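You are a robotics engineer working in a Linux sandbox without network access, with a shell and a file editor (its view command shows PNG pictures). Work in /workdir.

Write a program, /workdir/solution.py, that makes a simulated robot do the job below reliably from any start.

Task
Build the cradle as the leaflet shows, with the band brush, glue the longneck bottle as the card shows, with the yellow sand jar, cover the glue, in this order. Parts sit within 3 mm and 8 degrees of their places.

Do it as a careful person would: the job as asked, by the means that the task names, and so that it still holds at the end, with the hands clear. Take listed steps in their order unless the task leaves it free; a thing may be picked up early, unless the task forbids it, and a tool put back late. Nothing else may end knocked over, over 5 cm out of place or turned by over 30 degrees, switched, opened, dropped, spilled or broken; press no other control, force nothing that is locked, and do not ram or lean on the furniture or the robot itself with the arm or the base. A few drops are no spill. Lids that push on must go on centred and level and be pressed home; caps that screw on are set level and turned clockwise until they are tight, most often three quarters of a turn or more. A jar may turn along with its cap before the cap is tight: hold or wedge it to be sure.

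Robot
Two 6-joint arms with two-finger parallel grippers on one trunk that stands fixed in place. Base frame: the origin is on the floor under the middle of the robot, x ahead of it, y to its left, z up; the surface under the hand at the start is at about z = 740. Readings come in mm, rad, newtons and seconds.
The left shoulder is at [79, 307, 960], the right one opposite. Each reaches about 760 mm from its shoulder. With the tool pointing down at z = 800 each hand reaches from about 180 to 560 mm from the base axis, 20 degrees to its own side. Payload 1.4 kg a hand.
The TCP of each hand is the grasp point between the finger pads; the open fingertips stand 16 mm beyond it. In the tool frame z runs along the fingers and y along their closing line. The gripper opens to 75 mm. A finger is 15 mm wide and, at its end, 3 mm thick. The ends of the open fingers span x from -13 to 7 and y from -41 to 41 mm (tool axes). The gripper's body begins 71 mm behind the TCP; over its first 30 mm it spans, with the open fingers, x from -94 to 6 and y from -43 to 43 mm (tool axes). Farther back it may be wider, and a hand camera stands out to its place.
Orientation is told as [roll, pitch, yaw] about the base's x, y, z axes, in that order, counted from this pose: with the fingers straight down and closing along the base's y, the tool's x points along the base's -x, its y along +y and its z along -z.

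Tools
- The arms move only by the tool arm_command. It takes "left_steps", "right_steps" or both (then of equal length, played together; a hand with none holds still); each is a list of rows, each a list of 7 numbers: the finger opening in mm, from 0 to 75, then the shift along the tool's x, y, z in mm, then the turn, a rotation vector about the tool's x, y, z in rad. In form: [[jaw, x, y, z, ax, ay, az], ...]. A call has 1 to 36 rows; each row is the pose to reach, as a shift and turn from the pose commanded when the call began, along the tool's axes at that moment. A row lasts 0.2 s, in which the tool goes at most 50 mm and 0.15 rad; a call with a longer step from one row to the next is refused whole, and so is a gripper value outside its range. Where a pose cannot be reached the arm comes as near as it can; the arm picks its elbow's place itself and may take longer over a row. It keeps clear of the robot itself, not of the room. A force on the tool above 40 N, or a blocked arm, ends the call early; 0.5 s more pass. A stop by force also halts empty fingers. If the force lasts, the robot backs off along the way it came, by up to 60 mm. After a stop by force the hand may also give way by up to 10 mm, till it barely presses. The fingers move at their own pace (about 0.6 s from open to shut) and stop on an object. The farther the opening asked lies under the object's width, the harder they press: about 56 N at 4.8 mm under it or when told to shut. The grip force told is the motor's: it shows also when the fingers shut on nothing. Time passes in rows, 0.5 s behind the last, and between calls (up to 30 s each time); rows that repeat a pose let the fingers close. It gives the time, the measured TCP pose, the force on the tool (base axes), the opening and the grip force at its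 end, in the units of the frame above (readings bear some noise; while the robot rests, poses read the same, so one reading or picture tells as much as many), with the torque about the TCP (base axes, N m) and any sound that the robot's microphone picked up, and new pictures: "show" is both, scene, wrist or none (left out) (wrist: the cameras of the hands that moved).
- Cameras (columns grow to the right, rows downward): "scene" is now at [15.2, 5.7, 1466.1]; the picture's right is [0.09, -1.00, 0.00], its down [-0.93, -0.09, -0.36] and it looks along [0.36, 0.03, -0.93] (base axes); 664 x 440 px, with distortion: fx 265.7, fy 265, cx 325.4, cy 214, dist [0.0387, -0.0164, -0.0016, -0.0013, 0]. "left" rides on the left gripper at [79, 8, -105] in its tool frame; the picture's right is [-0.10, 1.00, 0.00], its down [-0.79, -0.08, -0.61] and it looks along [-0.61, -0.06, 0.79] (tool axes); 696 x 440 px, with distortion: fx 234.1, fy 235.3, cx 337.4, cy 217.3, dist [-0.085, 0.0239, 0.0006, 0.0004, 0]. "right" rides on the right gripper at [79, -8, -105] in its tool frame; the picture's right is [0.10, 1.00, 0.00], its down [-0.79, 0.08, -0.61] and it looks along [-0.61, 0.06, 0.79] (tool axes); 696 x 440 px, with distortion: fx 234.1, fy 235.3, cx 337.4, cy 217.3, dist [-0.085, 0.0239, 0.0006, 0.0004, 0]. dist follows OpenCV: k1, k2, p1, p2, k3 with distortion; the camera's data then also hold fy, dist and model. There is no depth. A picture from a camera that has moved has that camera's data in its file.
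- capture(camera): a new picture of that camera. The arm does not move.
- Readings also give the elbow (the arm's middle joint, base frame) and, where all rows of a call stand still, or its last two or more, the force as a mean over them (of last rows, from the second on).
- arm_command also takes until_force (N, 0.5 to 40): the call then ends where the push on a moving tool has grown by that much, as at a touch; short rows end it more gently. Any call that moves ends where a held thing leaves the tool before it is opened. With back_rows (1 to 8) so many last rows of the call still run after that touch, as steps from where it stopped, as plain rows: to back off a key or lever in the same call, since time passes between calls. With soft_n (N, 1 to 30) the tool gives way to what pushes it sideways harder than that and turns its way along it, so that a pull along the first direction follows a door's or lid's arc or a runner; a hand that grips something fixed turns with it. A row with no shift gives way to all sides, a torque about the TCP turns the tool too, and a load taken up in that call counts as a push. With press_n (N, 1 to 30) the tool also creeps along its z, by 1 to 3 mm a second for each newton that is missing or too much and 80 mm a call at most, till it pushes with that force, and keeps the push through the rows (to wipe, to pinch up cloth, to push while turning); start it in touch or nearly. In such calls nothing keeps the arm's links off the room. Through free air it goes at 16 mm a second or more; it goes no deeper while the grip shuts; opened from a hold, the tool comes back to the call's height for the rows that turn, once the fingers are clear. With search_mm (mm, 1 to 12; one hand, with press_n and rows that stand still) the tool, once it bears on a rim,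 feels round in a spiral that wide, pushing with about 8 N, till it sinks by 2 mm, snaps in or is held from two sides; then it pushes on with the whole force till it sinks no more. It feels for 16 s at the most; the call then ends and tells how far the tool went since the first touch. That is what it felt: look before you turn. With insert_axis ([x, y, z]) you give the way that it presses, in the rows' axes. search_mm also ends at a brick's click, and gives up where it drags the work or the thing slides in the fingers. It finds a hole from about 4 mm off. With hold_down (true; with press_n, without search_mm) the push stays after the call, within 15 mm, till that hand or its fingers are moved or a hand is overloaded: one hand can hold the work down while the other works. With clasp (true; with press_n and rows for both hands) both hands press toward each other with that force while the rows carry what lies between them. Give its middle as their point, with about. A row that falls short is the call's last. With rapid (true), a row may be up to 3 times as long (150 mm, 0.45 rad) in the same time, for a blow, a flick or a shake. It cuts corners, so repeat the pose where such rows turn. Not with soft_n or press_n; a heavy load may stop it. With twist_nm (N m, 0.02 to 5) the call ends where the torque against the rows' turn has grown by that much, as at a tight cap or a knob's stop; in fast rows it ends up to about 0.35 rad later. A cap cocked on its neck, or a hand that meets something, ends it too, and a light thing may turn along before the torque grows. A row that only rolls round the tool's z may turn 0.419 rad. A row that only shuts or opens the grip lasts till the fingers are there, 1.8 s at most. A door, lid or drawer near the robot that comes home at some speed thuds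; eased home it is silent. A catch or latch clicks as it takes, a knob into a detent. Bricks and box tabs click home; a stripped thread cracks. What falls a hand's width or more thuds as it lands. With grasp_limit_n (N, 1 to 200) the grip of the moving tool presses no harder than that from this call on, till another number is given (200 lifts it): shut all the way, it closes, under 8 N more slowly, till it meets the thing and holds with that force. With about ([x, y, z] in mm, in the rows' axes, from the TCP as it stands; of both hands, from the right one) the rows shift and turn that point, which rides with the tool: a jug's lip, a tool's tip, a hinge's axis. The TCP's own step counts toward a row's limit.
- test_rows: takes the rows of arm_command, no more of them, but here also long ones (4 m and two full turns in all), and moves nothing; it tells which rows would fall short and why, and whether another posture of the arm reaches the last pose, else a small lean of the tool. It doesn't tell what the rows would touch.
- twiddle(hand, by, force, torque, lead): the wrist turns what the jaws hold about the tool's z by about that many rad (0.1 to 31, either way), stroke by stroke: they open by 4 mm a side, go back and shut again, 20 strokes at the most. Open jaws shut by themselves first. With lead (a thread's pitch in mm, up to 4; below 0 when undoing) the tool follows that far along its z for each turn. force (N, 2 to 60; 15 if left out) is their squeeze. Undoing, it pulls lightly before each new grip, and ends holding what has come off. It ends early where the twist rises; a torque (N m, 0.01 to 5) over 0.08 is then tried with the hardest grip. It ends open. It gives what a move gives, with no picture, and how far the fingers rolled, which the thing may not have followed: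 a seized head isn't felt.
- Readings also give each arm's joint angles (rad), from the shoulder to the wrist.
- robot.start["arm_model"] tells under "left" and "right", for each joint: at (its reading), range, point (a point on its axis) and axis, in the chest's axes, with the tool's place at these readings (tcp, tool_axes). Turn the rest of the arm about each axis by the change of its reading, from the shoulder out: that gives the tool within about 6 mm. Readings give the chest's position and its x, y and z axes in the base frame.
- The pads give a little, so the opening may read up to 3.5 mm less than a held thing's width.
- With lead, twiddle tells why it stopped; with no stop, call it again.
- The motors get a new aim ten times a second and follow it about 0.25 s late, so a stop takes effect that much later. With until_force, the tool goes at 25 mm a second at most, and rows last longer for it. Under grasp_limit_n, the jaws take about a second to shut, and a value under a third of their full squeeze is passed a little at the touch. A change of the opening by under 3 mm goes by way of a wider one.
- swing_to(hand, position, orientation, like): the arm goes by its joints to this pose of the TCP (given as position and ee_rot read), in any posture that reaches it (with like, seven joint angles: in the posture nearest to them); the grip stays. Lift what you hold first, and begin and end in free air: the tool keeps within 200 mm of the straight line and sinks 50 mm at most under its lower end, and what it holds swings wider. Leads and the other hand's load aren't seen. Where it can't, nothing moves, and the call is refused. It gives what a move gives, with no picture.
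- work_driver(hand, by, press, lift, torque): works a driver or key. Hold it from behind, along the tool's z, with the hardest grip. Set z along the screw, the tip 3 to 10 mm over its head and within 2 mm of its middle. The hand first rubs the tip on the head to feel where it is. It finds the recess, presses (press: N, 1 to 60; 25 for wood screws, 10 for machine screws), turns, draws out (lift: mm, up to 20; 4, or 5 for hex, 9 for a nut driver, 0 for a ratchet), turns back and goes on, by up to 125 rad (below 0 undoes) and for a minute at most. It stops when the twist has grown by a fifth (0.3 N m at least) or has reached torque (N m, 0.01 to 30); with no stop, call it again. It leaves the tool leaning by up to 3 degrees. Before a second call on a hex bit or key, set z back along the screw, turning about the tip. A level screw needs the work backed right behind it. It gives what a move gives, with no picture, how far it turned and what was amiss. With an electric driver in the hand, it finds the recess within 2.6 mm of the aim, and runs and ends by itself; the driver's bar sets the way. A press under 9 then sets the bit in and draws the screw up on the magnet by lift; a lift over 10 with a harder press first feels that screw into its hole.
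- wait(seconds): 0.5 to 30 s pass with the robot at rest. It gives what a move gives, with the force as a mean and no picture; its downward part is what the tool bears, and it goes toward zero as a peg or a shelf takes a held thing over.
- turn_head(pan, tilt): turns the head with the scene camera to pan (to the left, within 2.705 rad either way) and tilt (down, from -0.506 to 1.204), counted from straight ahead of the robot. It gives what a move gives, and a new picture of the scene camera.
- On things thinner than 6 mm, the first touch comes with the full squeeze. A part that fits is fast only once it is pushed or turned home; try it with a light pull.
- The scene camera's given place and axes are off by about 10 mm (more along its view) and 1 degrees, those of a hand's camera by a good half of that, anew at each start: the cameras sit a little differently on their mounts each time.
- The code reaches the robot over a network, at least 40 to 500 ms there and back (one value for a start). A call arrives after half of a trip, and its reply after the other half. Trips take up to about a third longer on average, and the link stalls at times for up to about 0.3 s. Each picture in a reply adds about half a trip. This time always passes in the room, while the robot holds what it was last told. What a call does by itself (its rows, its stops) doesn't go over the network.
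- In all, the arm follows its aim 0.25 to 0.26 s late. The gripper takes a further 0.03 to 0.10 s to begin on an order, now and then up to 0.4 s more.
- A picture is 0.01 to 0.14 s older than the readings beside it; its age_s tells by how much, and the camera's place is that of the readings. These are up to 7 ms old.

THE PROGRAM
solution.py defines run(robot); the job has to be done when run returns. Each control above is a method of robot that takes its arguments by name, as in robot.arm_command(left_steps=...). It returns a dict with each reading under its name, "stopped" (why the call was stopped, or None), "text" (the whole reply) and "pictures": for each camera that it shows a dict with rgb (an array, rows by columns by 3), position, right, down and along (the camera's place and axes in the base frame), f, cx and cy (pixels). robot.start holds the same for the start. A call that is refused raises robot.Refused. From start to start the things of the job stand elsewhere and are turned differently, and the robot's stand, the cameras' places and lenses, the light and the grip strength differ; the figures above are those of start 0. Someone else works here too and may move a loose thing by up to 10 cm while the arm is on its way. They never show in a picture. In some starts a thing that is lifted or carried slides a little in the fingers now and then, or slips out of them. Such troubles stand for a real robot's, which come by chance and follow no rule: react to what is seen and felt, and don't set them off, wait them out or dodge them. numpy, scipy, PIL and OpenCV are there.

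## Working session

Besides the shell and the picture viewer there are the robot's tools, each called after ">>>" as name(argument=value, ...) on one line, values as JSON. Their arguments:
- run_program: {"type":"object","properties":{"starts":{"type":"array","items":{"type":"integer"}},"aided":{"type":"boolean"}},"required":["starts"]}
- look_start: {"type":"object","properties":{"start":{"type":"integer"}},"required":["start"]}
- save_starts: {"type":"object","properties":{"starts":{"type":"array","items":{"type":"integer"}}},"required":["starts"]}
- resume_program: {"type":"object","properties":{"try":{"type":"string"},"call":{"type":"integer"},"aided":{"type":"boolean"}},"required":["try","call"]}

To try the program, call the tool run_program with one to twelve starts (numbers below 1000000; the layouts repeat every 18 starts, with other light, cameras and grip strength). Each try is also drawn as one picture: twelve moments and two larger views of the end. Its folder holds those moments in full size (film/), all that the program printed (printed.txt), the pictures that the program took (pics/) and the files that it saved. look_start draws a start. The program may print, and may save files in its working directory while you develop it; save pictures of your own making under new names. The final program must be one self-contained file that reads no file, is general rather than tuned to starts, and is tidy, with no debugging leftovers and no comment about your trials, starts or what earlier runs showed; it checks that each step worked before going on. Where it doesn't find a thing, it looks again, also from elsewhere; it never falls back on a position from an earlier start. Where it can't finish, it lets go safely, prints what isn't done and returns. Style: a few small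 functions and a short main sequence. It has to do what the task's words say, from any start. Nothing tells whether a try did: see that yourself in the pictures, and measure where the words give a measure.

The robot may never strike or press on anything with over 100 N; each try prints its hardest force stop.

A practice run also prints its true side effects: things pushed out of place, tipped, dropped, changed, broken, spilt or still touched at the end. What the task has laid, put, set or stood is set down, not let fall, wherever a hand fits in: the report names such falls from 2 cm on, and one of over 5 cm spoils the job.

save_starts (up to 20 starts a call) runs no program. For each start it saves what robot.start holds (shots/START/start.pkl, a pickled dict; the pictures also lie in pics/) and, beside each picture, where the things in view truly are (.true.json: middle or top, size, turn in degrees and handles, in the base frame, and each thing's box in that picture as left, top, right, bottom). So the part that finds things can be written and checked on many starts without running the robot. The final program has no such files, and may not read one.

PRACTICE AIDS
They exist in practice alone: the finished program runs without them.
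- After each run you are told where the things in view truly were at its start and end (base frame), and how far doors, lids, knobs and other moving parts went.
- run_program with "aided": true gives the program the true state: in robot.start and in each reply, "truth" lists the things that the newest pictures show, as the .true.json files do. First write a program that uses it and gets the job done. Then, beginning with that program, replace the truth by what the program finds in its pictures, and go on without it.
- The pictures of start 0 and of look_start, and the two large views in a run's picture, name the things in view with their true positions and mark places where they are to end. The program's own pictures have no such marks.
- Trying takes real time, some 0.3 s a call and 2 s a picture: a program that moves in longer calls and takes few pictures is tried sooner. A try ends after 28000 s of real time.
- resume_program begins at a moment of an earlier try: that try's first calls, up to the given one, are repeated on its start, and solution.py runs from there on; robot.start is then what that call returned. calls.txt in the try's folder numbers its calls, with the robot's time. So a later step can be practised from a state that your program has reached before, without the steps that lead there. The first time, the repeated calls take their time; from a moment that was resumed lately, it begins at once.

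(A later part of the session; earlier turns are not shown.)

```bash
cd /workdir && cat src/j_glue.py src/k_main.py; cat dev/debug.py dev/asm.py dev/ck.py dev/build.sh dev/fakeall.sh
```

```text
# ---------------------------------------------------------------- turning the bottle

STROKE = 52


def at_knob(bed, crank_place, lean=8):
    return bed.pose @ shift(*apply(crank_place, (65, 27.2, 0))) @ rx(-lean) @ ry(25) @ DOWN


def crank_sweep(bed):
    """Poses that span what the hand goes through as it turns the crank."""
    return [at_knob(bed, CRANK_PLACE @ rx(roll), lean) for roll in (0, 90, 180, 270) for lean in (8, 8 + STROKE)]


def see_crank(bench):
    picture = bench.left.look()
    picture.fit(bench.bed, bench.fork, bench.pan)
    if not refit(bench.crank, [picture], np.array([3, 1, 1, 0.4, 0.01, 0.01])):
        raise Trouble("the crank is not where it was")
    print('   crank', rel(CRANK_PLACE, bench.crank.local), truth_in_bed(bench))  # DEBUG


def follow_knob(bench):
    """Places the crank by the hand that holds its knob."""
    place = inv(bench.bed.pose) @ bench.left.tool.pose @ inv(bench.knob_grip)
    bench.crank.assume(bench.bed, shift(place[0, 3], 0, CRANK_PLACE[2, 3]) @ rx(roll_of(place)), (1, 0.4, 0.4, 0.08, 0.005, 0.005))
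    print('   follow', rel(CRANK_PLACE, place))  # DEBUG
    return place[0, 3] - CRANK_PLACE[0, 3]


def hold_knob(bench, creep=2.0):
    """Pinches the crank's knob with the hand rolled back for a stroke, and pushes back a bottle that has crept."""
    arm, bed, crank = bench.left, bench.bed, bench.crank
    if arm.jaw > 0:
        arm.jaw = 32
        travel(arm, at_knob(bed, crank.local) @ shift(z=-35))
        see_crank(bench)
    arm.grip(26)
    arm.slide(at_knob(bed, crank.local), pace=0.6)
    see_crank(bench)
    arm.trim(at_knob(bed, crank.local), loose=arm.tool.pose[:3, 2], within=0.9)
    arm.grip(0, grasp_limit_n=15)
    if abs(arm.opening - 13) > 3:
        raise Trouble("missed the crank's knob")
    bench.knob_grip = inv(crank.pose) @ arm.tool.pose
    if follow_knob(bench) > creep:
        home = bed.pose @ CRANK_PLACE @ rx(roll_of(crank.local)) @ bench.knob_grip
        for force in (1, 2, 3, 4):
            arm.press(home, (0, 0, 0), -force * bed.pose[:3, 0])
            if follow_knob(bench) < 0.3:
                break
        arm.follow([arm.angles])


def leave_knob(bench):
    if bench.left.jaw == 0:
        let_go(bench.left, 35)


def cranking(bench, start, angle, rows):
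    """The way that rolls the hand which holds the knob about the bottle's axis."""
    poses = [bench.bed.pose @ CRANK_PLACE @ rx(roll) @ bench.knob_grip for roll in start - np.linspace(0, angle, rows + 1)[1:]]
    return np.array([bench.left.straight(pose, pose)[-1] for pose in poses])


def turn_bottle(bench):
    bench.left.follow(cranking(bench, roll_of(bench.crank.local), STROKE, 12), 0.5)
    follow_knob(bench)


def widest_gap(rolls):
    rolls = np.sort(np.mod(rolls, 360))
    return np.diff(rolls, append=rolls[0] + 360).max() if len(rolls) else 360


# ---------------------------------------------------------------- glue and sand

TIP = np.array([-91.5, 0, 0])
WHITE_LINE, BLUE_BAND = 153, 184.7
BAND_MIDDLE = (WHITE_LINE + BLUE_BAND) / 2
LINE = WHITE_LINE + 4, BLUE_BAND - 4
PORTIONS, LAST_TILT = 8, 130


def neck_top(bench, along):
    """The top of the bottle's neck at this length, in the bed's axes."""
    radius = np.interp(along, (152, 162, 184.7), (18, 17, 15.2))
    return apply(inv(bench.bed.pose) @ bench.bottle.pose, (along, 0, 0)) + radius * UP


def standing(yaw, lean):
    """The pose of the brush with its tip on the origin."""
    return rz(yaw) @ ry(lean - 90) @ shift(*-TIP)


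def is_wet(picture, brush):
    """Whether the dark bristles are pale with glue."""
    share = picture.colour_share("pale", apply(brush.pose, np.linspace((-87, 0, 0), (-77, 0, 0), 12)))
    print('   bristles', share)  # DEBUG
    return share > 0.4


def dip(arm, jar):
    brush, space = arm.held, Space(arm, [jar])

    def at(yaw, back, height, lean):
        return shift(*jar.place) @ rz(yaw) @ shift(-back, 0, height) @ standing(0, lean) @ inv(brush.local)

    yaw = easiest([(0, yaw) for yaw in ALL_ROUND], lambda yaw: space.strain(at(yaw, 25, 120, 30), at(yaw, 5, 52, 15)), "dip the brush")
    travel(arm, at(yaw, 25, 120, 30))
    picture = arm.look()
    if not refit(jar, [picture], spread(5, 0.1, 0.1, 0)):
        raise lose(jar)
    arm.slide(at(yaw, 0, 110, 15), at(yaw, 5, 52, 15))
    arm.slide(at(yaw, 0, 110, 15), at(yaw, 25, 120, 30))


def zigzag(bench, stance):
    """Draws the brush to and fro along the top of the band through one stroke of the crank, and learns how it drags."""
    arm, bed, brush, roll = bench.right, bench.bed, bench.brush, roll_of(bench.crank.local)

    def at(along, height=1):
        return bed.pose @ shift(*neck_top(bench, along) + height * UP) @ stance @ inv(brush.local)

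    stops = [LINE[1] - 4, *LINE, *LINE]
    arm.slide(at(stops[0], 8), at(stops[0]), pace=0.15)
    for step, (start, end) in enumerate(zip(stops, stops[1:])):
        way, push = paced(arm.straight(at(start), at(start)) + arm.straight(at(start), at(end)), 0.08), bench.pushes[step % 2]
        crank_way = cranking(bench, roll - step * STROKE / 4, STROKE / 4, len(way))
        if arm.send(arm.steps(way, (apply(brush.local, TIP), bed.pose[:3, :3] @ push)), bench.left.steps(crank_way))["stopped"]:
            raise Trouble("a stroke of the brush was stopped")
        follow_knob(bench)
        miss = neck_top(bench, end) - apply(inv(bed.pose) @ brush.pose, TIP)
        push[:2] = np.clip(push[:2] + (0.12, 0.02) * np.clip(miss[:2], -4, 4), (-2, -0.6), (2, 0.6))
        print('   stroke', end, -miss.round(1), push.round(2))  # DEBUG
        bench.glued.append(roll_of(bench.crank.local))
    arm.slide(at(stops[0], 8))


def glue_part(bench):
    """Dips the brush and glues as much of the band as one dip is good for."""
    bed, brush, top = bench.bed, bench.brush, shift(*neck_top(bench, BAND_MIDDLE))
    seats = [top @ standing(yaw, lean) for yaw in range(-50, -19, 10) for lean in (15, 22)]
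    arm = fetch(brush, bed.pose @ seats, bench.right)
    dip(arm, bench.glue_jar)
    stance = inv(top) @ bring(arm, bed, seats, shift(z=22))
    if not is_wet(measure(arm, bed), brush):
        raise Trouble("the brush took no glue")
    for _ in range(2):
        hold_knob(bench)
        zigzag(bench, stance)
    leave_knob(bench)


def glue_band(bench):
    """Glues the band all round, and lays the brush back on its rests."""
    arm, brush, tray = bench.right, bench.brush, bench.bottle_tray
    glance(bench)
    rests = BRUSH_REST @ brush.twins
    bench.left.sweep = [bench.left.straight(pose, pose)[0] for pose in crank_sweep(bench.bed)]
    if brush.parent not in (tray, arm.tool):
        put_down(fetch(brush, tray.pose @ rests, arm), tray, rests)
    while widest_gap(bench.glued) > 21:
        if len(bench.glued) > 80:
            raise Trouble("the bottle does not turn")
        glue_part(bench)
    if arm.held:
        put_down(arm, tray, rests)


def pouring(bench, way, tilt):
    """The pose of the sand jar that is tipped over the neck; `way` is the direction of the stream and the side of the lip."""
    lip = neck_top(bench, BAND_MIDDLE - 3) + (22 + 85 * max(0, np.cos((tilt - 10) * DEG))) * UP
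    return bench.bed.pose @ shift(*lip) @ rz(way[0]) @ shift(-7) @ ry(tilt) @ shift(-21.5, 0, -77.3) @ rz(way[1])


def pour_ways(bench, grip):
    """The options of pouring with the jar in this grip, and their strain."""
    space, ways = Space(bench.right, [bench.sand_jar], 46), itertools.product((-120, -105, -90, 90, 105, 120), ALL_ROUND)
    options = [(cost + abs(way[0] - 90) / 40, way) for way in ways if (cost := slant(pouring(bench, way, 90) @ grip)) < 3]
    return options, lambda way: space.strain(*[pouring(bench, way, tilt) @ grip for tilt in (LAST_TILT, 100, 60, 25)])


def sand_in_pan(picture, pan):
    """The share of the pan's visible floor that is yellow."""
    floor, eye = apply(pan.pose, np.mgrid[-27:28:2, -48:49:2, 2:3].reshape(3, -1).T), picture.camera.place
    return picture.colour_share("yellow", floor[~hidden(floor - eye, pan.room.triangles(but=(pan, pan.parent)) - eye)])


def pick_jar(bench):
    jar = bench.sand_jar
    park(bench.left)
    costs = {round(grip.pose[2, 2], 2): cheapest(*pour_ways(bench, grip.pose))[0] for grip in jar.grips[:3]}
    print('   costs', costs)  # DEBUG
    grasp(bench.right, jar, jar.grips, lambda grip: costs[round(grip.pose[2, 2], 2)] - grip.cost, 60)
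    bench.jar_home = jar.pose
    take(bench.right, jar, 60)


def pour_sand(bench):
    """Tips the jar over the band again and again, a little further each time, and turns the bottle on in between."""
    arm, jar = bench.right, bench.sand_jar
    if arm.held is not jar:
        pick_jar(bench)
    way = easiest(*pour_ways(bench, inv(jar.local)), "pour the sand")
    print('   way', way)  # DEBUG

    def at(tilt):
        return pouring(bench, way, tilt) @ inv(jar.local)

    def has_run():
        picture = arm.look()
        picture.fit(*bench.bed.with_load())
        if not refit(jar, [picture], SLIDE, arm.tool):
            raise Trouble("the sand jar is not seen in the hand")
        print('   sand', bench.tilt, sand_in_pan(picture, bench.pan), rel(np.eye(4), jar.local))  # DEBUG
        return sand_in_pan(picture, bench.pan) > 0.17

    travel(arm, at(25), 0.5)
    hold_knob(bench)
    has_run()
    while len(bench.sanded) < PORTIONS:
        bench.tilt += (LAST_TILT - bench.tilt) / (PORTIONS - len(bench.sanded)) if bench.sanded else 2
        if bench.tilt > LAST_TILT + 1:
            raise Trouble("no sand comes out of the jar")
        arm.slide(*map(at, np.linspace(25, bench.tilt, 10)), pace=0.4)
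        arm.rest(3)
        arm.slide(*map(at, np.linspace(bench.tilt, 25, 10)), pace=0.6)
        if has_run():
            bench.sanded.append(roll_of(bench.crank.local))
            turn_bottle(bench)
            hold_knob(bench)

# ---------------------------------------------------------------- the job

def choose_site(bench):
    """Where the cradle has room and both hands can work at it, and the loose things that are in the way there."""
    model = copy.deepcopy(bench, {id(bench.robot): bench.robot})
    left, bed, crank, loose = model.left, model.bed, model.crank, (bench.sand_jar, bench.crank, bench.pan)
    for part, seat, *_ in (*cradle_parts(model), (crank, CRANK_PLACE), (model.sand_jar, NOWHERE)):
        part.parent, part.local = bed, seat
    free = Space(bench.left, [bench.bed, bench.table, *loose])

    def in_the_way(site):
        return [thing for thing in loose if (abs(apply(inv(site) @ thing.pose, thing.solid.points)) < (168, 90, 99)).all(1).any()
                or thing is bench.sand_jar and max(norm(thing.place - pose[:3, 3]) for pose in (site, bench.bed.pose)) < 195]

    def strain(site):
        bed.local = site
        cost = Space(left, [crank], 26).strain(*crank_sweep(bed))
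        if cost < np.inf:
            left.sweep = list(map(left.solve, crank_sweep(bed)))
            cost += placing(left, crank, crank.pose @ shift(35) @ ROLLED, 0)(crank.grips[0])
            cost += min(cheapest(*pour_ways(model, grip.pose))[0] for grip in model.sand_jar.grips[1:3])
        print('     try', site[:2, 3], round(heading(site[:, 0])), round(cost, 1))  # DEBUG
        return max(1, cost - 6)

    sites = [shift(x, y, TABLE + 16) @ rz(yaw) for x in range(300, 451, 10) for y in range(-180, 141, 10) for yaw in range(38, 71, 4)]
    site = easiest([(30 / min(room, 30) + norm(site[:3, 3] - bench.bed.place) / 60 + 5 * len(in_the_way(site)), site)
                    for site in sites if (room := room_at(bench, free, bench.bed, site)) > 5], strain, "place the bed")
    print('   site', site[:2, 3], heading(site[:, 0]), room_at(bench, free, bench.bed, site), [t.name for t in in_the_way(site)])  # DEBUG
    return site, in_the_way(site)


def set_bed(bench):
    """Turns the bed so that the crank will face the left hand, in stages if one grip will not do."""
    empty_hands(bench)
    glance(bench)
    bench.site, in_the_way = choose_site(bench)
    for thing in in_the_way:
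        put_aside(bench, fetch(thing, thing.pose @ thing.twins, *bench.arms[thing is bench.sand_jar:]))
        find(bench, thing)
        park(*bench.arms)
    for _ in range(3):
        move_bed(bench, bed_stage(bench))
        park(*bench.arms)
        if misfit(bench.bed, bench.bed.pose, bench.site) < 12:
            return
    raise Trouble("the bed has not come to its site")


def finish(bench):
    """Leaves the bottle against its stop, the jar in its place and the hands clear."""
    hold_knob(bench, creep=0.5)
    leave_knob(bench)
    see_crank(bench)
    if not sits(bench.bottle, bench.bed.pose @ BOTTLE_SEAT, 2.5):
        raise Trouble("the bottle does not sit in its place")
    park(bench.left)
    if bench.right.held:
        put_down(bench.right, bench.table, bench.jar_home @ bench.sand_jar.twins)
    park(bench.right)


def get_clear(bench):
    """Draws both hands back from their work, and sees what they still hold."""
    for arm in sorted(bench.arms, key=lambda arm: bool(arm.held)):
        thing, haven, arm.haven = arm.held, arm.haven, None
        away = haven is not None and norm(arm.tool.place - haven[:3, 3]) > 8
        arm.rest(3)
        if thing and arm.opening < 1.2:
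            thing.assume(None, shift(*thing.place[:2], TABLE) @ thing.rests[0], thing.slack)
            thing.lost, arm.held = True, None
        if arm.held:
            arm.slide(haven if away else arm.tool.pose)
            refit(thing, [arm.look()], 4 * SLIDE, arm.tool)
            thing.lost = False
        elif away:
            let_go(arm)
        arm.regain()
    park(*[arm for arm in bench.arms if not arm.held])


def empty_hands(bench):
    for arm in bench.arms:
        if arm.held:
            put_aside(bench, arm)
        park(arm)


def persist(bench, step, *arguments):
    """Does a step; after a trouble it gets clear, finds what is lost and tries again.  Tells if the step worked."""
    for attempt in range(6):
        try:
            if attempt > 0:
                get_clear(bench)
            if attempt == 3:
                empty_hands(bench)
            for thing in bench.room.frames:
                if getattr(thing, "lost", False) and step is not empty_hands:
                    find(bench, thing)
            step(bench, *arguments)
            return True
        except (Trouble, bench.robot.Refused) as trouble:
            print("Trouble:", trouble)
            troubled(bench)  # DEBUG
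    return False


def job(bench):
    return [("find the things", survey),
            ("lay out the bed", set_bed),
            *[(f"set the {part[0].name}", set_part, *part) for part in cradle_parts(bench)],
            ("press the crank in", set_crank),
            ("glue the band", glue_band),
            ("cover the glue with sand", pour_sand),
            ("clear up", finish)]


def run(robot):
    bench = Bench(robot)
    steps = job(bench)
    while steps and persist(bench, *steps[0][1:]):
        steps.pop(0)
    if steps:
        persist(bench, get_clear)
        persist(bench, empty_hands)
        print("Not done:", ", ".join(step[0] for step in steps))

# ======================================================= DEBUG
import pickle, os, time, sys, traceback
np.set_printoptions(suppress=True, linewidth=200, precision=2)
FITS={}; LOG=[]; NFIT=[0]; TRUTH={}
NAMES={'bed':'cradle bed','cheek':'roller cheek','roller':'rubber roller','end stop':'end stop','fork':'neck fork','pan':'catch pan','guard':'sand guard','bottle':'longneck bottle','crank':'crank cork','brush':'band brush','sand jar':'yellow sand jar','glue jar':'glue jar','parts tray':'cradle parts tray','bottle tray':'bottle and brush tray'}
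CENTRE={'bed':(0,0,-8),'cheek':(0,0,21),'roller':(0,0,0),'end stop':(0,0,43),'fork':(0,0,34.5),'pan':(0,0,11),'guard':(0,0,48),'bottle':(114,0,0),'crank':(37,12,0),'brush':(0,0,0),'sand jar':(0,0,39),'glue jar':(0,0,47),'parts tray':(0,0,21),'bottle tray':(0,0,21)}
class Spy:
    def __init__(s,robot): s._r=robot; s.start=robot.start; s.Refused=robot.Refused; s.n=0; s.t=robot.start.get('time_s',0); s.keep(robot.start,'start',{}); globals()['SPY']=s
    def keep(s,r,name,k):
        s.t=r.get('time_s',s.t)
        if r.get('truth'): TRUTH['now']=r['truth']
        LOG.append(dict({a:b for a,b in r.items() if a!='pictures'},call=name,args=k,n=s.n))
        extra={a:b for a,b in r.items() if not a.startswith(('left_','right_','chest','head','left joints','right joints')) and a not in('time_s','text','pictures','truth') and b}
        if extra and name!='start': print(f'   [{s.n} t={s.t:.0f}]',name,extra)
    def __getattr__(s,name):
        f=getattr(s._r,name)
        def g(**k):
            if time.time()-T0>CAPS['wall']: print('Not done: wall time'); raise Abort()
            s.n+=1; r=f(**k); s.keep(r,name,k); return r
        return g
def truth_error(thing):
    if thing.name not in NAMES: return ''
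    c=apply(thing.pose,CENTRE[thing.name]); T=[np.array(t['centre'])-c for t in TRUTH.get('now',[]) if t['name']==NAMES[thing.name]]
    return min(T,key=norm).round(1) if T else ''
def draw(pic,name,label=''):
    s=2; im=cv2.resize(np.ascontiguousarray(pic.rgb[:,:,::-1]),None,fx=s,fy=s,interpolation=cv2.INTER_CUBIC)
    if getattr(pic,'last',None):
        for p,g,c in zip(*pic.last[:3]): cv2.circle(im,tuple(np.int32(((p+.5)*s-.5)*8)),7,(0,255,0) if c>.3 and abs(g)<1 else (255,0,255),-1,cv2.LINE_AA,3)
    if pic.camera.name=='camera': im=np.ascontiguousarray(im[::-1,::-1])
    cv2.imwrite(name,im,[cv2.IMWRITE_JPEG_QUALITY,88])
_fit=Picture.fit
def fit(self,*things,**k):
    t=time.process_time(); self.last=None; rel=inv(self.camera.pose)@things[0].pose
    r=_fit(self,*things,**k); NFIT[0]+=1
    d=to_step(inv(rel)@inv(self.camera.pose)@things[0].pose); d[3:]/=DEG
    print(f'  fit{NFIT[0]} [{SPY.n} t={SPY.t:.0f}]','+'.join(t.name for t in things[:2]),len(things),f'{self.last[3]:.2f}' if self.last else None,'' if r else 'FAIL','moved',d.round(1),'truth',truth_error(things[0]))
    FITS[NFIT[0]]=dict(call=SPY.n,cam=getattr(self,'who',None),camera=self.camera.pose,poses=[(f.name,f.pose) for f in self.room.frames if isinstance(f,Thing)])
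    draw(self,f'fit{NFIT[0]:03d}.jpg'); return r
Picture.fit=fit
_send=Arm.send
def send(self,aims,beside=None,**k):
    m0=self.motors.copy(); r=_send(self,aims,beside,**k)
    LOG[-1].update(hand=self.name,aims=np.array(aims),before=m0,motors=self.motors.copy(),wanted=getattr(self,'wanted',None),sense=getattr(self,'sense',None),held=self.held and self.held.name,tool=self.tool.pose,caller=[f.name for f in traceback.extract_stack()[-6:-1]])
    return r
Arm.send=send
def rel(a,b):
    d=to_step(inv(a)@b); d[3:]/=DEG; return d.round(2)
def checkpoint(b,name):
    F=b.room.frames
    st=dict(cov=b.room.covariance,frames=[(f.name,f.local,F.index(f.parent) if f.parent else None,getattr(f,'lost',False)) for f in F],arms=[dict({k:getattr(a,k) for k in('aim','jaw','friction','haven','sweep')},readings=a.joints.readings,held=F.index(a.held) if a.held else None) for a in (b.left,b.right)],extra={k:v for k,v in b.__dict__.items() if isinstance(v,(np.ndarray,float,int)) or k in("glued","sanded")})
    pickle.dump(st,open(f'ck_{name}.pkl','wb'))
def restore(b,path):
    st=pickle.load(open(path,'rb')); F=b.room.frames; b.room.covariance=np.pad(st['cov'],(0,6*len(F)-len(st['cov']))); b.__dict__.update(st['extra'])
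    b.fixtures.solid += block(-200, 2000, b.table_corners[1, 1], 2000, 0, 2000).unmarked()
    for f,(n,l,p,lost) in zip(F,st['frames']): assert f.name==n; f.local=l; f.parent=None if p is None else F[p]; f.lost=lost
    for a,s in zip((b.left,b.right),st['arms']): a.joints.readings=s.pop('readings'); h=s.pop('held'); a.held=None if h is None else F[h]; a.__dict__.update(s)
_run=globals().get('run')
def run(robot):
    so=sys.stdout
    if not globals().get('FAKE'): sys.stdout=open('out.txt','w',buffering=1)
    print('threads',THREADS)
    try: (globals().get('experiment') or _run)(Spy(robot))
    except Abort: pass
    except Exception: traceback.print_exc(file=sys.stdout)
    finally: pickle.dump(FITS,open('fits.pkl','wb')); pickle.dump(LOG,open('log.pkl','wb')); print('END calls',SPY.n,'t',SPY.t,'cpu',round(time.process_time()),'wall',round((time.time()-T0)/60)); sys.stdout=so
def tr(*names): return [(t['name'][:9],t['centre'],t.get('yaw')) for t in TRUTH['now'] if any(n in t['name'] for n in names)]
def snap(arm,name):
    p=arm.look(); cv2.imwrite(name+'.png',p.rgb[::-1,::-1,::-1]); return p
_look=Arm.look
def look(self): p=_look(self); p.who=(self.name,SPY.n); return p
Arm.look=look
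def truth_in_bed(b):
    T={t['name']:t for t in TRUTH.get('now',[])}; o=[]
    for n in ('longneck bottle','crank cork'):
        if n in T and 'cradle bed' in T: B=T['cradle bed']; o.append(((np.array(T[n]['centre'])-(*B['centre'][:2],809))@b.bed.pose[:3,:3]).round(1))
    return o
def view(b,y,r,d):
    R=b.right; bed=b.bed; R.jaw=20; sp=Space(R,opening=20)
    views=[(abs(dd-d)/20+abs(rr-r)/15+abs(wrapped(yy-y))/30,bed.pose@shift(44,0,53)@rz(yy)@ry(rr-90)@shift(z=dd)@ry(a)@DOWN@shift(*-EYE)) for yy in range(0,360,15) for rr in (30,40,50,60,70,80) for dd in (120,140,160,180,210) for a in (10,22)]
    travel(R,easiest(views,sp.strain,'see')); print('eye',apply(inv(bed.pose),R.camera.place))

TROUBLES=[0,0]; CAPS=dict(step=4,total=9,wall=80*60); T0=time.time()
class Abort(Exception): pass
def troubled(b):
    print('   at',[f'{f.name}:{f.lineno}' for f in traceback.extract_tb(sys.exc_info()[2])[1:]],'call',SPY.n)
    TROUBLES[0]+=1; TROUBLES[1]+=1
    if TROUBLES[0]>=CAPS['step'] or TROUBLES[1]>=CAPS['total']: print('Not done: aborted'); raise Abort()
_persist=persist
def persist(b,step,*a):
    TROUBLES[0]=0; globals()['B']=b; print('=====',step.__name__,a[0].name if a else '',f'[{SPY.n} t={SPY.t:.0f}] cpu',round(time.process_time()),'wall',round((time.time()-T0)/60,1))
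    if not globals().get('FAKE'): checkpoint(b,str(SPY.n))
    return _persist(b,step,*a)
def one_thread():
    import ctypes
    o=[{k:v for k,v in os.environ.items() if 'THREAD' in k}]
        L=ctypes.CDLL(path)
        for n in ('openblas_set_num_threads','openblas_set_num_threads64_','scipy_openblas_set_num_threads64_','scipy_openblas_set_num_threads'):
            if hasattr(L,n): o.append(getattr(L,n.replace('set_','get_'))()); getattr(L,n)(1)
    return o
try: THREADS=one_thread()
except Exception as e: THREADS=e
_job0=job
def job(b): return _job0(b)[:-3]+[('park',empty_hands)]
def experiment(robot):
    "CK=run:start:call  STEPS=n"
    r,s,n=os.environ['CK'].split(':'); d=f'/workdir/runs/{int(r):03d}_start{s}'
    b=Bench(robot); restore(b,f'{d}/ck_{n}.pkl'); TRUTH['now']=[]; SPY._r.truth=[]
    for a in b.arms: a.rest()
    k=[l.split('[')[1].split()[0] for l in open(d+'/out.txt') if l.startswith('=====')].index(n)
    if os.environ.get('PRE'): exec(os.environ['PRE'],dict(globals(),b=b))
    for st in job(b)[k:k+int(os.environ.get('STEPS',1))]:
        if not persist(b,*st[1:]): print('Not done'); break
#!/bin/bash
# build.sh            -> final program ; build.sh debug [experiment.py] -> with the harness
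cd /workdir
if [ -z "$1" ]; then for f in src/*.py; do cat $f; echo; done | grep -v '# DEBUG' > solution.py
else (for f in src/*.py; do cat $f; echo; done; cat dev/debug.py $2) > solution.py; fi
python3 -c "exec(open('solution.py').read())" && wc -l solution.py
#!/bin/bash
cd /workdir; export OMP_NUM_THREADS=1 OPENBLAS_NUM_THREADS=1
echo "$@" | tr ' ' '\n' | xargs -P2 -I{} sh -c 'timeout 270 python3 dev/fake.py {} > tmp/f{}.txt 2>&1'
for n in "$@"; do echo "#$n" $(grep -h '   site\|^Trouble\|Not done\|Error\|^END' tmp/f$n.txt | cut -c1-70 | uniq -c | sed 's/^ *1 //' | head -7 | tr '\n' '|'); done
```

```bash
cd /workdir && cat dev/sub.py dev/tail.sh; grep -h "heard" runs/031_start*/out.txt | cut -c1-160 | head -30; dev/tail.sh 31 149 "set_crank" | grep -v "^  fit\|agreement" | cut -c1-200 | head -50
```

```text
def sub(f,a,b):
    f='/workdir/'+f; s=open(f).read(); assert s.count(a)==1,(f,a,s.count(a)); open(f,'w').write(s.replace(a,b))
def between(f,a,b,new):
    f='/workdir/'+f; s=open(f).read(); i=s.index(a); j=s.index(b,i) if b else len(s); open(f,'w').write(s[:i]+new+s[j:])
#!/bin/bash
# tail.sh run start pattern|N : compact log
f=$(ls -d /workdir/runs/$(printf %03d $1)_start$2)/out.txt
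if [[ $3 =~ ^[0-9]+$ ]]; then grep -v '^ *[~^]\|^  File\|^Traceback\|^    [a-z]\|easiest' $f | tail -n $3; else sed -n "/$3/,${4:-\$}p" $f | grep -v '^ *[~^]\|^  File\|^Traceback\|^    [a-z]\|easiest'; fi | sed 's/  */ /g; s/\[ /[/g; s/\.0\b//g; s/\. / /g; s/-0\b\([^.]\)/0\1/g; s/ t=[0-9]*//; s/ moved//; s/truth/T/; s/np.float64//g' | cut -c1-230
   [404 t=843] arm_command {'heard': 'snap'}
   [647 t=1428] arm_command {'heard': 'snap'}
   [499 t=1070] arm_command {'heard': 'snap'}
   [380 t=794] arm_command {'heard': 'snap'}
   [381 t=795] arm_command {'heard': 'pop'}
   [399 t=818] arm_command {'heard': 'snap'}
   [422 t=979] arm_command {'heard': 'snap'}
===== set_crank [312] cpu 73 wall 18.8
 fit317 [315] bed+cheek 12 0.60 [8.1 -1.1 -6.8 0.4 -0.4 0 ] T [-9.6 -1.8 0 ]
 fit318 [315] leaflet 1 0.99 [-0.5 0 2.9 -0.1 -0.4 0.1] T 
 fit319 [315] card 1 0.99 [-0.1 0.2 0.4 0 0 0 ] T 
 fit320 [317] crank 1 0.89 [0.7 0.2 -3 0.4 0.9 0.2] T [-9.6 -2.8 2.3]
 fit321 [317] crank 1 0.88 [0.2 0.1 -0.4 0.1 -0.1 0 ] T [-9.8 -2.9 2.6]
 fit322 [319] crank 1 0.81 [-3.3 1.7 1.4 -0.1 0.4 0.3] T [-7.9 -3.4 1.9]
 fit323 [321] crank 1 0.84 [-0.9 -1.1 1.1 0 0.3 0 ] T [-7.6 -3 1.5]
 fit324 [326] crank 1 0.73 [1.6 1.2 0.9 -1.4 -0.5 0 ] T [-9 -2.2 0.5]
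 fit325 [326] crank 1 0.72 [0.2 -0.2 0 -0.3 -0.1 0.1] T [-9.1 -2.1 0.4]
 fit326 [326] crank 1 0.74 [0.2 -0.2 0 -0.5 -0.3 0.1] T [-9.2 -2.1 0.4]
 fit327 [326] crank 1 0.72 [0.3 -0.3 0.1 -0.5 -0.2 0.2] T [-9.3 -2.1 0.3]
 fit328 [328] crank 1 0.71 [0.5 1.4 0.3 -0.1 -0.1 0 ] T [-8.8 -2.1 -0.1]
 fit329 [330] crank 1 0.64 [-0.4 0.6 0.8 0.1 0 0 ] T [-9.5 -2 -0.3]
 fit330 [340] bed+cheek 10 0.68 [-1.5 0.7 -0.3 0.1 0 0 ] T [-9.6 -1.6 0 ]
 fit331 [340] bed+cheek 10 0.65 [1.4 -1.3 -1.7 -0.2 -0.1 0 ] T [-9.7 -1.7 0 ]
 fit332 [340] bed+cheek 10 0.66 [-1.5 0.8 -0.3 0 0 -0.1] T [-8.4 -1.1 0 ]
 fit333 [340] bed+cheek 10 0.66 [2.2 -2 -1.5 -0.2 -0.1 0 ] T [-9.4 -1.4 0 ]
 fit334 [340] bed+cheek 10 0.66 [0.9 -1.5 -1.3 -0.1 0 0 ] T [-11 -1.9 0 ]
 fit335 [340] bed+cheek 10 0.69 [-2.3 1.5 -0.2 0.1 0 0 ] T [-9.5 -1.4 0 ]
 fit336 [340] crank 1 0.50 [-0.3 0.7 0.2 -0.2 0 0 ] T [-9.7 -2.7 -0.4]
 fit337 [340] crank 1 0.53 [-0.5 0.2 -0.3 0 0 0 ] T [-9.3 -2.3 -0.7]
 fit338 [340] crank 1 0.49 [-0.8 0.9 0 -0.2 0 -0.1] T [-9.4 -2.4 -0.6]
 fit339 [340] crank 1 0.55 [-0.5 0.2 -0.2 0.1 0 0 ] T [-9.1 -2 -0.8]
 fit340 [340] crank 1 0.53 [-0.6 0 -0.5 0.4 0.4 0.7] T [-8.8 -2.8 -0.6]
 fit341 [340] crank 1 0.52 [-0.7 1 0.4 -0.6 -0.4 -0.7] T [-9 -1.9 -0.9]
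 fit342 [343] bed+cheek 10 0.69 [0.6 0.1 -0.4 0 0 0 ] T [-9.8 -1.8 0 ]
 fit343 [343] bed+cheek 10 0.64 [0.1 -0.1 -0.1 0 0 0 ] T [-9.8 -1.8 0 ]
 fit344 [343] bed+cheek 10 0.70 [0.9 0 -0.4 0 0 0.1] T [-10.2 -2.4 0 ]
 fit345 [343] bed+cheek 10 0.63 [-0.6 -0.1 -0.1 0 0 -0.1] T [-10 -2.1 0 ]
 fit346 [343] bed+cheek 10 0.64 [0.3 -0.1 -0.1 0 0 -0.1] T [-9.9 -1.8 0 ]
 fit347 [343] bed+cheek 10 0.71 [0.6 0.3 -0.4 0 0 0 ] T [-10 -2.1 0 ]
 fit348 [343] crank 1 0.54 [-0.1 0 0 -0.1 -0.1 -0.1] T [-9.2 -3.1 -0.6]
 fit349 [343] crank 1 0.54 [-0.3 0 -0.1 0.1 0 0 ] T [-9.1 -2.9 -0.7]
 fit350 [343] crank 1 0.55 [-0.8 0.3 -0.3 -0.3 -0.4 -0.3] T [-8.8 -2.6 -0.8]
 fit351 [343] crank 1 0.54 [-0.2 0 0 0.1 0 0 ] T [-8.7 -2.4 -0.9]
 fit352 [343] crank 1 0.56 [-0.7 -0.7 0.3 0.3 0.4 0.9] T [-8.8 -2.4 -0.5]
 fit353 [343] crank 1 0.54 [0 0.7 -0.4 -0.3 -0.5 -0.8] T [-8.9 -2.6 -0.7]
 fit354 [345] bottle+bed 10 0.75 [-0.1 0.5 -0.1 0 -0.1 -0.2] T [-12.1 -4.9 -0.1]
 fit355 [345] bottle 1 0.82 [-0.1 0 0.3 -0.1 0.1 0.1] T [-12 -4.9 0 ]
 fit356 [347] bottle 1 0.85 [-1.7 0.4 0.8 0 0.1 0 ] T [-11.7 -4.7 0 ]
 fit357 [349] bottle 1 0.76 [-2.2 1.3 -0.2 0.1 0.2 0 ] T [-11.4 -5.5 0 ]
 fit358 [353] bottle 1 0.89 [0 0.4 -0.4 0 0.1 -0.3] T [-11.7 -4.3 0.3]
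 fit359 [353] bottle 1 0.80 [-1.2 1 0.3 0 0.1 0 ] T [-11.5 -4.3 0.3]
 fit360 [353] crank 1 0.54 [0 0 0 -0.1 -0.1 0 ] T [-9.1 -3.5 -1.3]
 fit361 [353] crank 1 None FAIL [0 0 0 0 0 -0.] T [-9.1 -3.5 -1.3]
 fit362 [353] crank 1 0.49 [0.4 -0.5 0.2 -0.1 0 0.3] T [-9.2 -3.8 -0.9]
 fit363 [353] crank 1 None FAIL [0 0 0 0 0 0.] T [-9.2 -3.8 -0.9]
 fit364 [353] crank 1 None FAIL [0 0 0 0 0 -0.] T [-9.1 -3.5 -1.3]
 fit365 [353] crank 1 0.48 [0.1 -0.5 0.2 -0.2 0 0.4] T [-9.1 -3.6 -1 ]
```

```bash
cd /workdir && for s in 144 146 147 148 149 153 155; do echo "## $s"; dev/tail.sh 31 $s "= set_crank" "/= glue_band/" | grep -v "^ fit\|agreement" | sed 's/\[(.*//' | cut -c1-120 | head -24; done
```

```text
## 144
===== set_crank [354] cpu 101 wall 20.5
 trim [17.66 -0.12 -0.43 -0.15 0 0.03]
 in [5.3 0.69 -0.74 0.15 -0.39 0.19] 
 push 2 [0.13 0.23 -1.45 0.07 -0.01 0.11] 
 push 3.5 [-0.18 0.43 -0.78 0.12 0.01 0.14] 
 [404] arm_command {'heard': 'snap'}
 push 5 [-0.68 0.4 -0.33 0.09 0.09 0.22] 
===== glue_band [411] cpu 113 wall 24.5
## 146
===== set_crank [341] cpu 95 wall 22.8
 trim [17.19 -0.39 0.49 0.02 -0.13 0.12]
 in [4.21 0.57 -0.47 -0.04 0.13 -0.05] 
 push 2 [-0.67 0.24 -0.83 0.04 -0.21 -0.08] 
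 push 3.5 [-0.86 0.57 -0.63 -0.02 -0.24 -0.13] 
 push 5 [-2.35 -0.3 -0.44 0.1 -0.45 -0.27] 
 push 6.5 [-2.36 -0.25 -0.35 0.04 -0.37 -0.32] 
 push 8 [-2.72 -0.27 -0.26 0.02 -0.43 -0.42] 
 push 9.5 [-2.91 -0.3 -0.26 0.02 -0.46 -0.47] 
 push 11 [-3.65 -0.35 -0.23 0.01 -0.56 -0.55] 
 push 12.5 [-4.18 -0.42 -0.2 0.01 -0.65 -0.69] 
 trim [16.8 -0.15 0.08 -0.13 -0.18 -0.01]
 in [3.22 -0.06 -0.93 0.13 -0.03 -0.04] 
 push 2 [-0.34 -0.45 -0.41 0.39 0.01 0.08] 
 push 3.5 [-2 0.28 -0.33 0.23 -0.25 -0.38] 
 push 5 [-2.37 0.7 -0.29 0.08 -0.31 -0.48] 
 push 6.5 [-2.39 0.54 -0.07 0.02 -0.31 -0.48] 
 push 8 [-2.75 0.71 0.38 -0.09 -0.36 -0.58] 
 push 9.5 [-2.94 0.03 0.18 -0.04 -0.39 -0.63] 
 push 11 [-3.31 -0.03 0.2 -0.04 -0.44 -0.73] 
 push 12.5 [-3.32 -0.05 0.19 -0.04 -0.44 -0.73] 
 trim [16.51 -0.02 -0.53 -0.05 0.03 -0.13]
 in [4.03 -0.86 -0.39 0.06 0.26 -0.12] 
 push 2 [-0.63 -0.65 -0.67 0.12 -0.01 -0.12] 
## 147
===== set_crank [364] cpu 76 wall 21.5
 trim [15.98 0.1 -0.84 0.36 -0.01 -0.31]
 in [8.45 1.16 -0.6 0.07 0.37 0.39] 
 push 2 [-2.75 0.41 -0.39 -0.01 -0.14 -0.27] 
 push 3.5 [-2.74 -0.35 -0.5 0.09 -0.16 -0.27] 
 push 5 [-3.46 -0.45 -0.42 0.15 -0.49 -0.45] 
 push 6.5 [-3.65 -0.48 -0.34 0.12 -0.43 -0.52] 
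 push 8 [-4.01 -0.55 -0.36 0.12 -0.44 -0.63] 
 push 9.5 [-4.36 -0.61 -0.38 0.13 -0.46 -0.74] 
 push 11 [-4.72 -0.67 -0.39 0.13 -0.47 -0.86] 
 push 12.5 [-5.25 -0.74 -0.41 0.14 -0.49 -1.03] 
 trim [17.46 -0.51 0.43 -0.11 0.06 -0.05]
 in [10.47 1.17 2.13 -0.45 0.9 0.19] 
 trim [17.58 0.16 -0.27 0.1 0.09 -0.51]
 in [6.54 0.57 -0.21 0.17 0.36 0.18] 
 push 2 [-1.99 0.13 0.44 -0.01 -0.26 -0.56] 
 push 3.5 [-2 0.06 0.19 0.05 -0.26 -0.56] 
 push 5 [-2.37 -0.01 0.3 0 -0.18 -0.68] 
 push 6.5 [-2.93 -0.07 0.3 0 -0.24 -0.72] 
 push 8 [-3.3 -0.15 0.29 0 -0.26 -0.84] 
 push 9.5 [-3.66 -0.22 0.28 0.01 -0.27 -0.95] 
 push 11 [-3.68 -0.25 0.28 0.01 -0.27 -0.95] 
 push 12.5 [-4.21 -0.45 0.13 0.03 -0.29 -1.11] 
Trouble: the crank did not click
## 148
===== set_crank [449] cpu 93 wall 27.2
 trim [16.04 0.03 -0.15 -0.18 -0.48 0.71]
 in [8.88 2.12 0.07 0.01 -0.12 -0.48] 
 [499] arm_command {'heard': 'snap'}
 push 2 [-4.65 0.09 -0.08 -0.05 -0.52 0.35] 
===== glue_band [506] cpu 107 wall 32
## 149
===== set_crank [312] cpu 73 wall 18.8
 trim [16.54 -0.97 0.13 0.09 0.06 0.04]
 in [9.09 -0.59 0.58 -0.17 0.71 0.21] 
 push 2 [-2.62 -0.42 0.27 0.03 -0.45 0.1 ] 
 push 3.5 [-3.51 -0.24 0.27 -0.02 -0.44 -0.24] 
 push 5 [-4.39 -0.21 0.17 0.01 -0.6 -0.49] 
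 push 6.5 [-5.08 -0.32 0.21 0.02 -0.79 -0.64] 
 push 8 [-5.43 -0.36 0.27 0.01 -0.85 -0.73] 
 push 9.5 [-5.43 -0.38 0.28 0.01 -0.85 -0.73] 
 push 11 [-5.6 -0.41 0.32 0.01 -0.88 -0.78] 
 push 12.5 [-6 -0.7 -0.04 0.11 -0.95 -0.88] 
 trim [15.46 0.33 -0.38 0.06 -0.19 0.03]
 in [5.45 -0.14 0.26 -0.18 0.27 0.04] 
 push 2 [-2.07 0.26 -0.44 0.11 -0.21 -0.15] 
 push 3.5 [-2.3 0.28 -0.3 0.08 -0.24 -0.19] 
 push 5 [-2.71 0.23 -0.23 0.07 -0.31 -0.28] 
 push 6.5 [-3.13 -0.02 -0.23 0.02 -0.37 -0.37] 
 push 8 [-3.53 -0.06 -0.16 0.01 -0.43 -0.47] 
 push 9.5 [-3.58 -0.08 -0.15 0.01 -0.43 -0.46] 
 [380] arm_command {'heard': 'snap'}
 push 11 [-4.66 -0.12 -0.12 0.07 -0.66 -0.39] 
 [381] arm_command {'heard': 'pop'}
===== glue_band [387] cpu 87 wall 24.4
## 153
===== set_crank [328] cpu 83 wall 17.8
Trouble: the crank lies where no hand can pick it up
 at ['set_crank:1658', 'fetch:1186'] call 331
 spot crank 0.71 [651 -1 751.] [-2.3 2.4 0.4]
 trim [16.35 1.58 0.57 0.35 0.03 0.09]
 in [10.26 -0.02 -2.18 0.01 -0.51 -1.15] 
 trim [17.68 0.09 -0.14 -0.01 -0.32 0.27]
 in [10.04 0.9 -0.41 0.05 -0.65 -0.73] 
 trim [17.82 -0.32 0.06 0.15 -0.16 -0.18]
 in [5.55 0.31 -0.62 -0.07 -0.34 -0.08] 
 [399] arm_command {'heard': 'snap'}
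 push 2 [-0.96 1.05 0.12 0.21 0.06 0.11] 
===== glue_band [406] cpu 99 wall 23.6
## 155
===== set_crank [334] cpu 101 wall 20.1
Trouble: found no way to grip the crank
Trouble: found no way to grip the crank
Trouble: found no way to grip the crank
 spot crank 0.78 [380 -186 750.] [1.8 0.5 -0.2]
 trim [16.35 -2.53 -0.75 -0.64 0.37 0.16]
 in [6.52 -0.69 -0.47 0 -0.53 0.39] 
 [422] arm_command {'heard': 'snap'}
 push 2 [-4.34 -0.28 0.57 0.11 0.48 0.01] 
===== glue_band [429] cpu 134 wall 28.8
```

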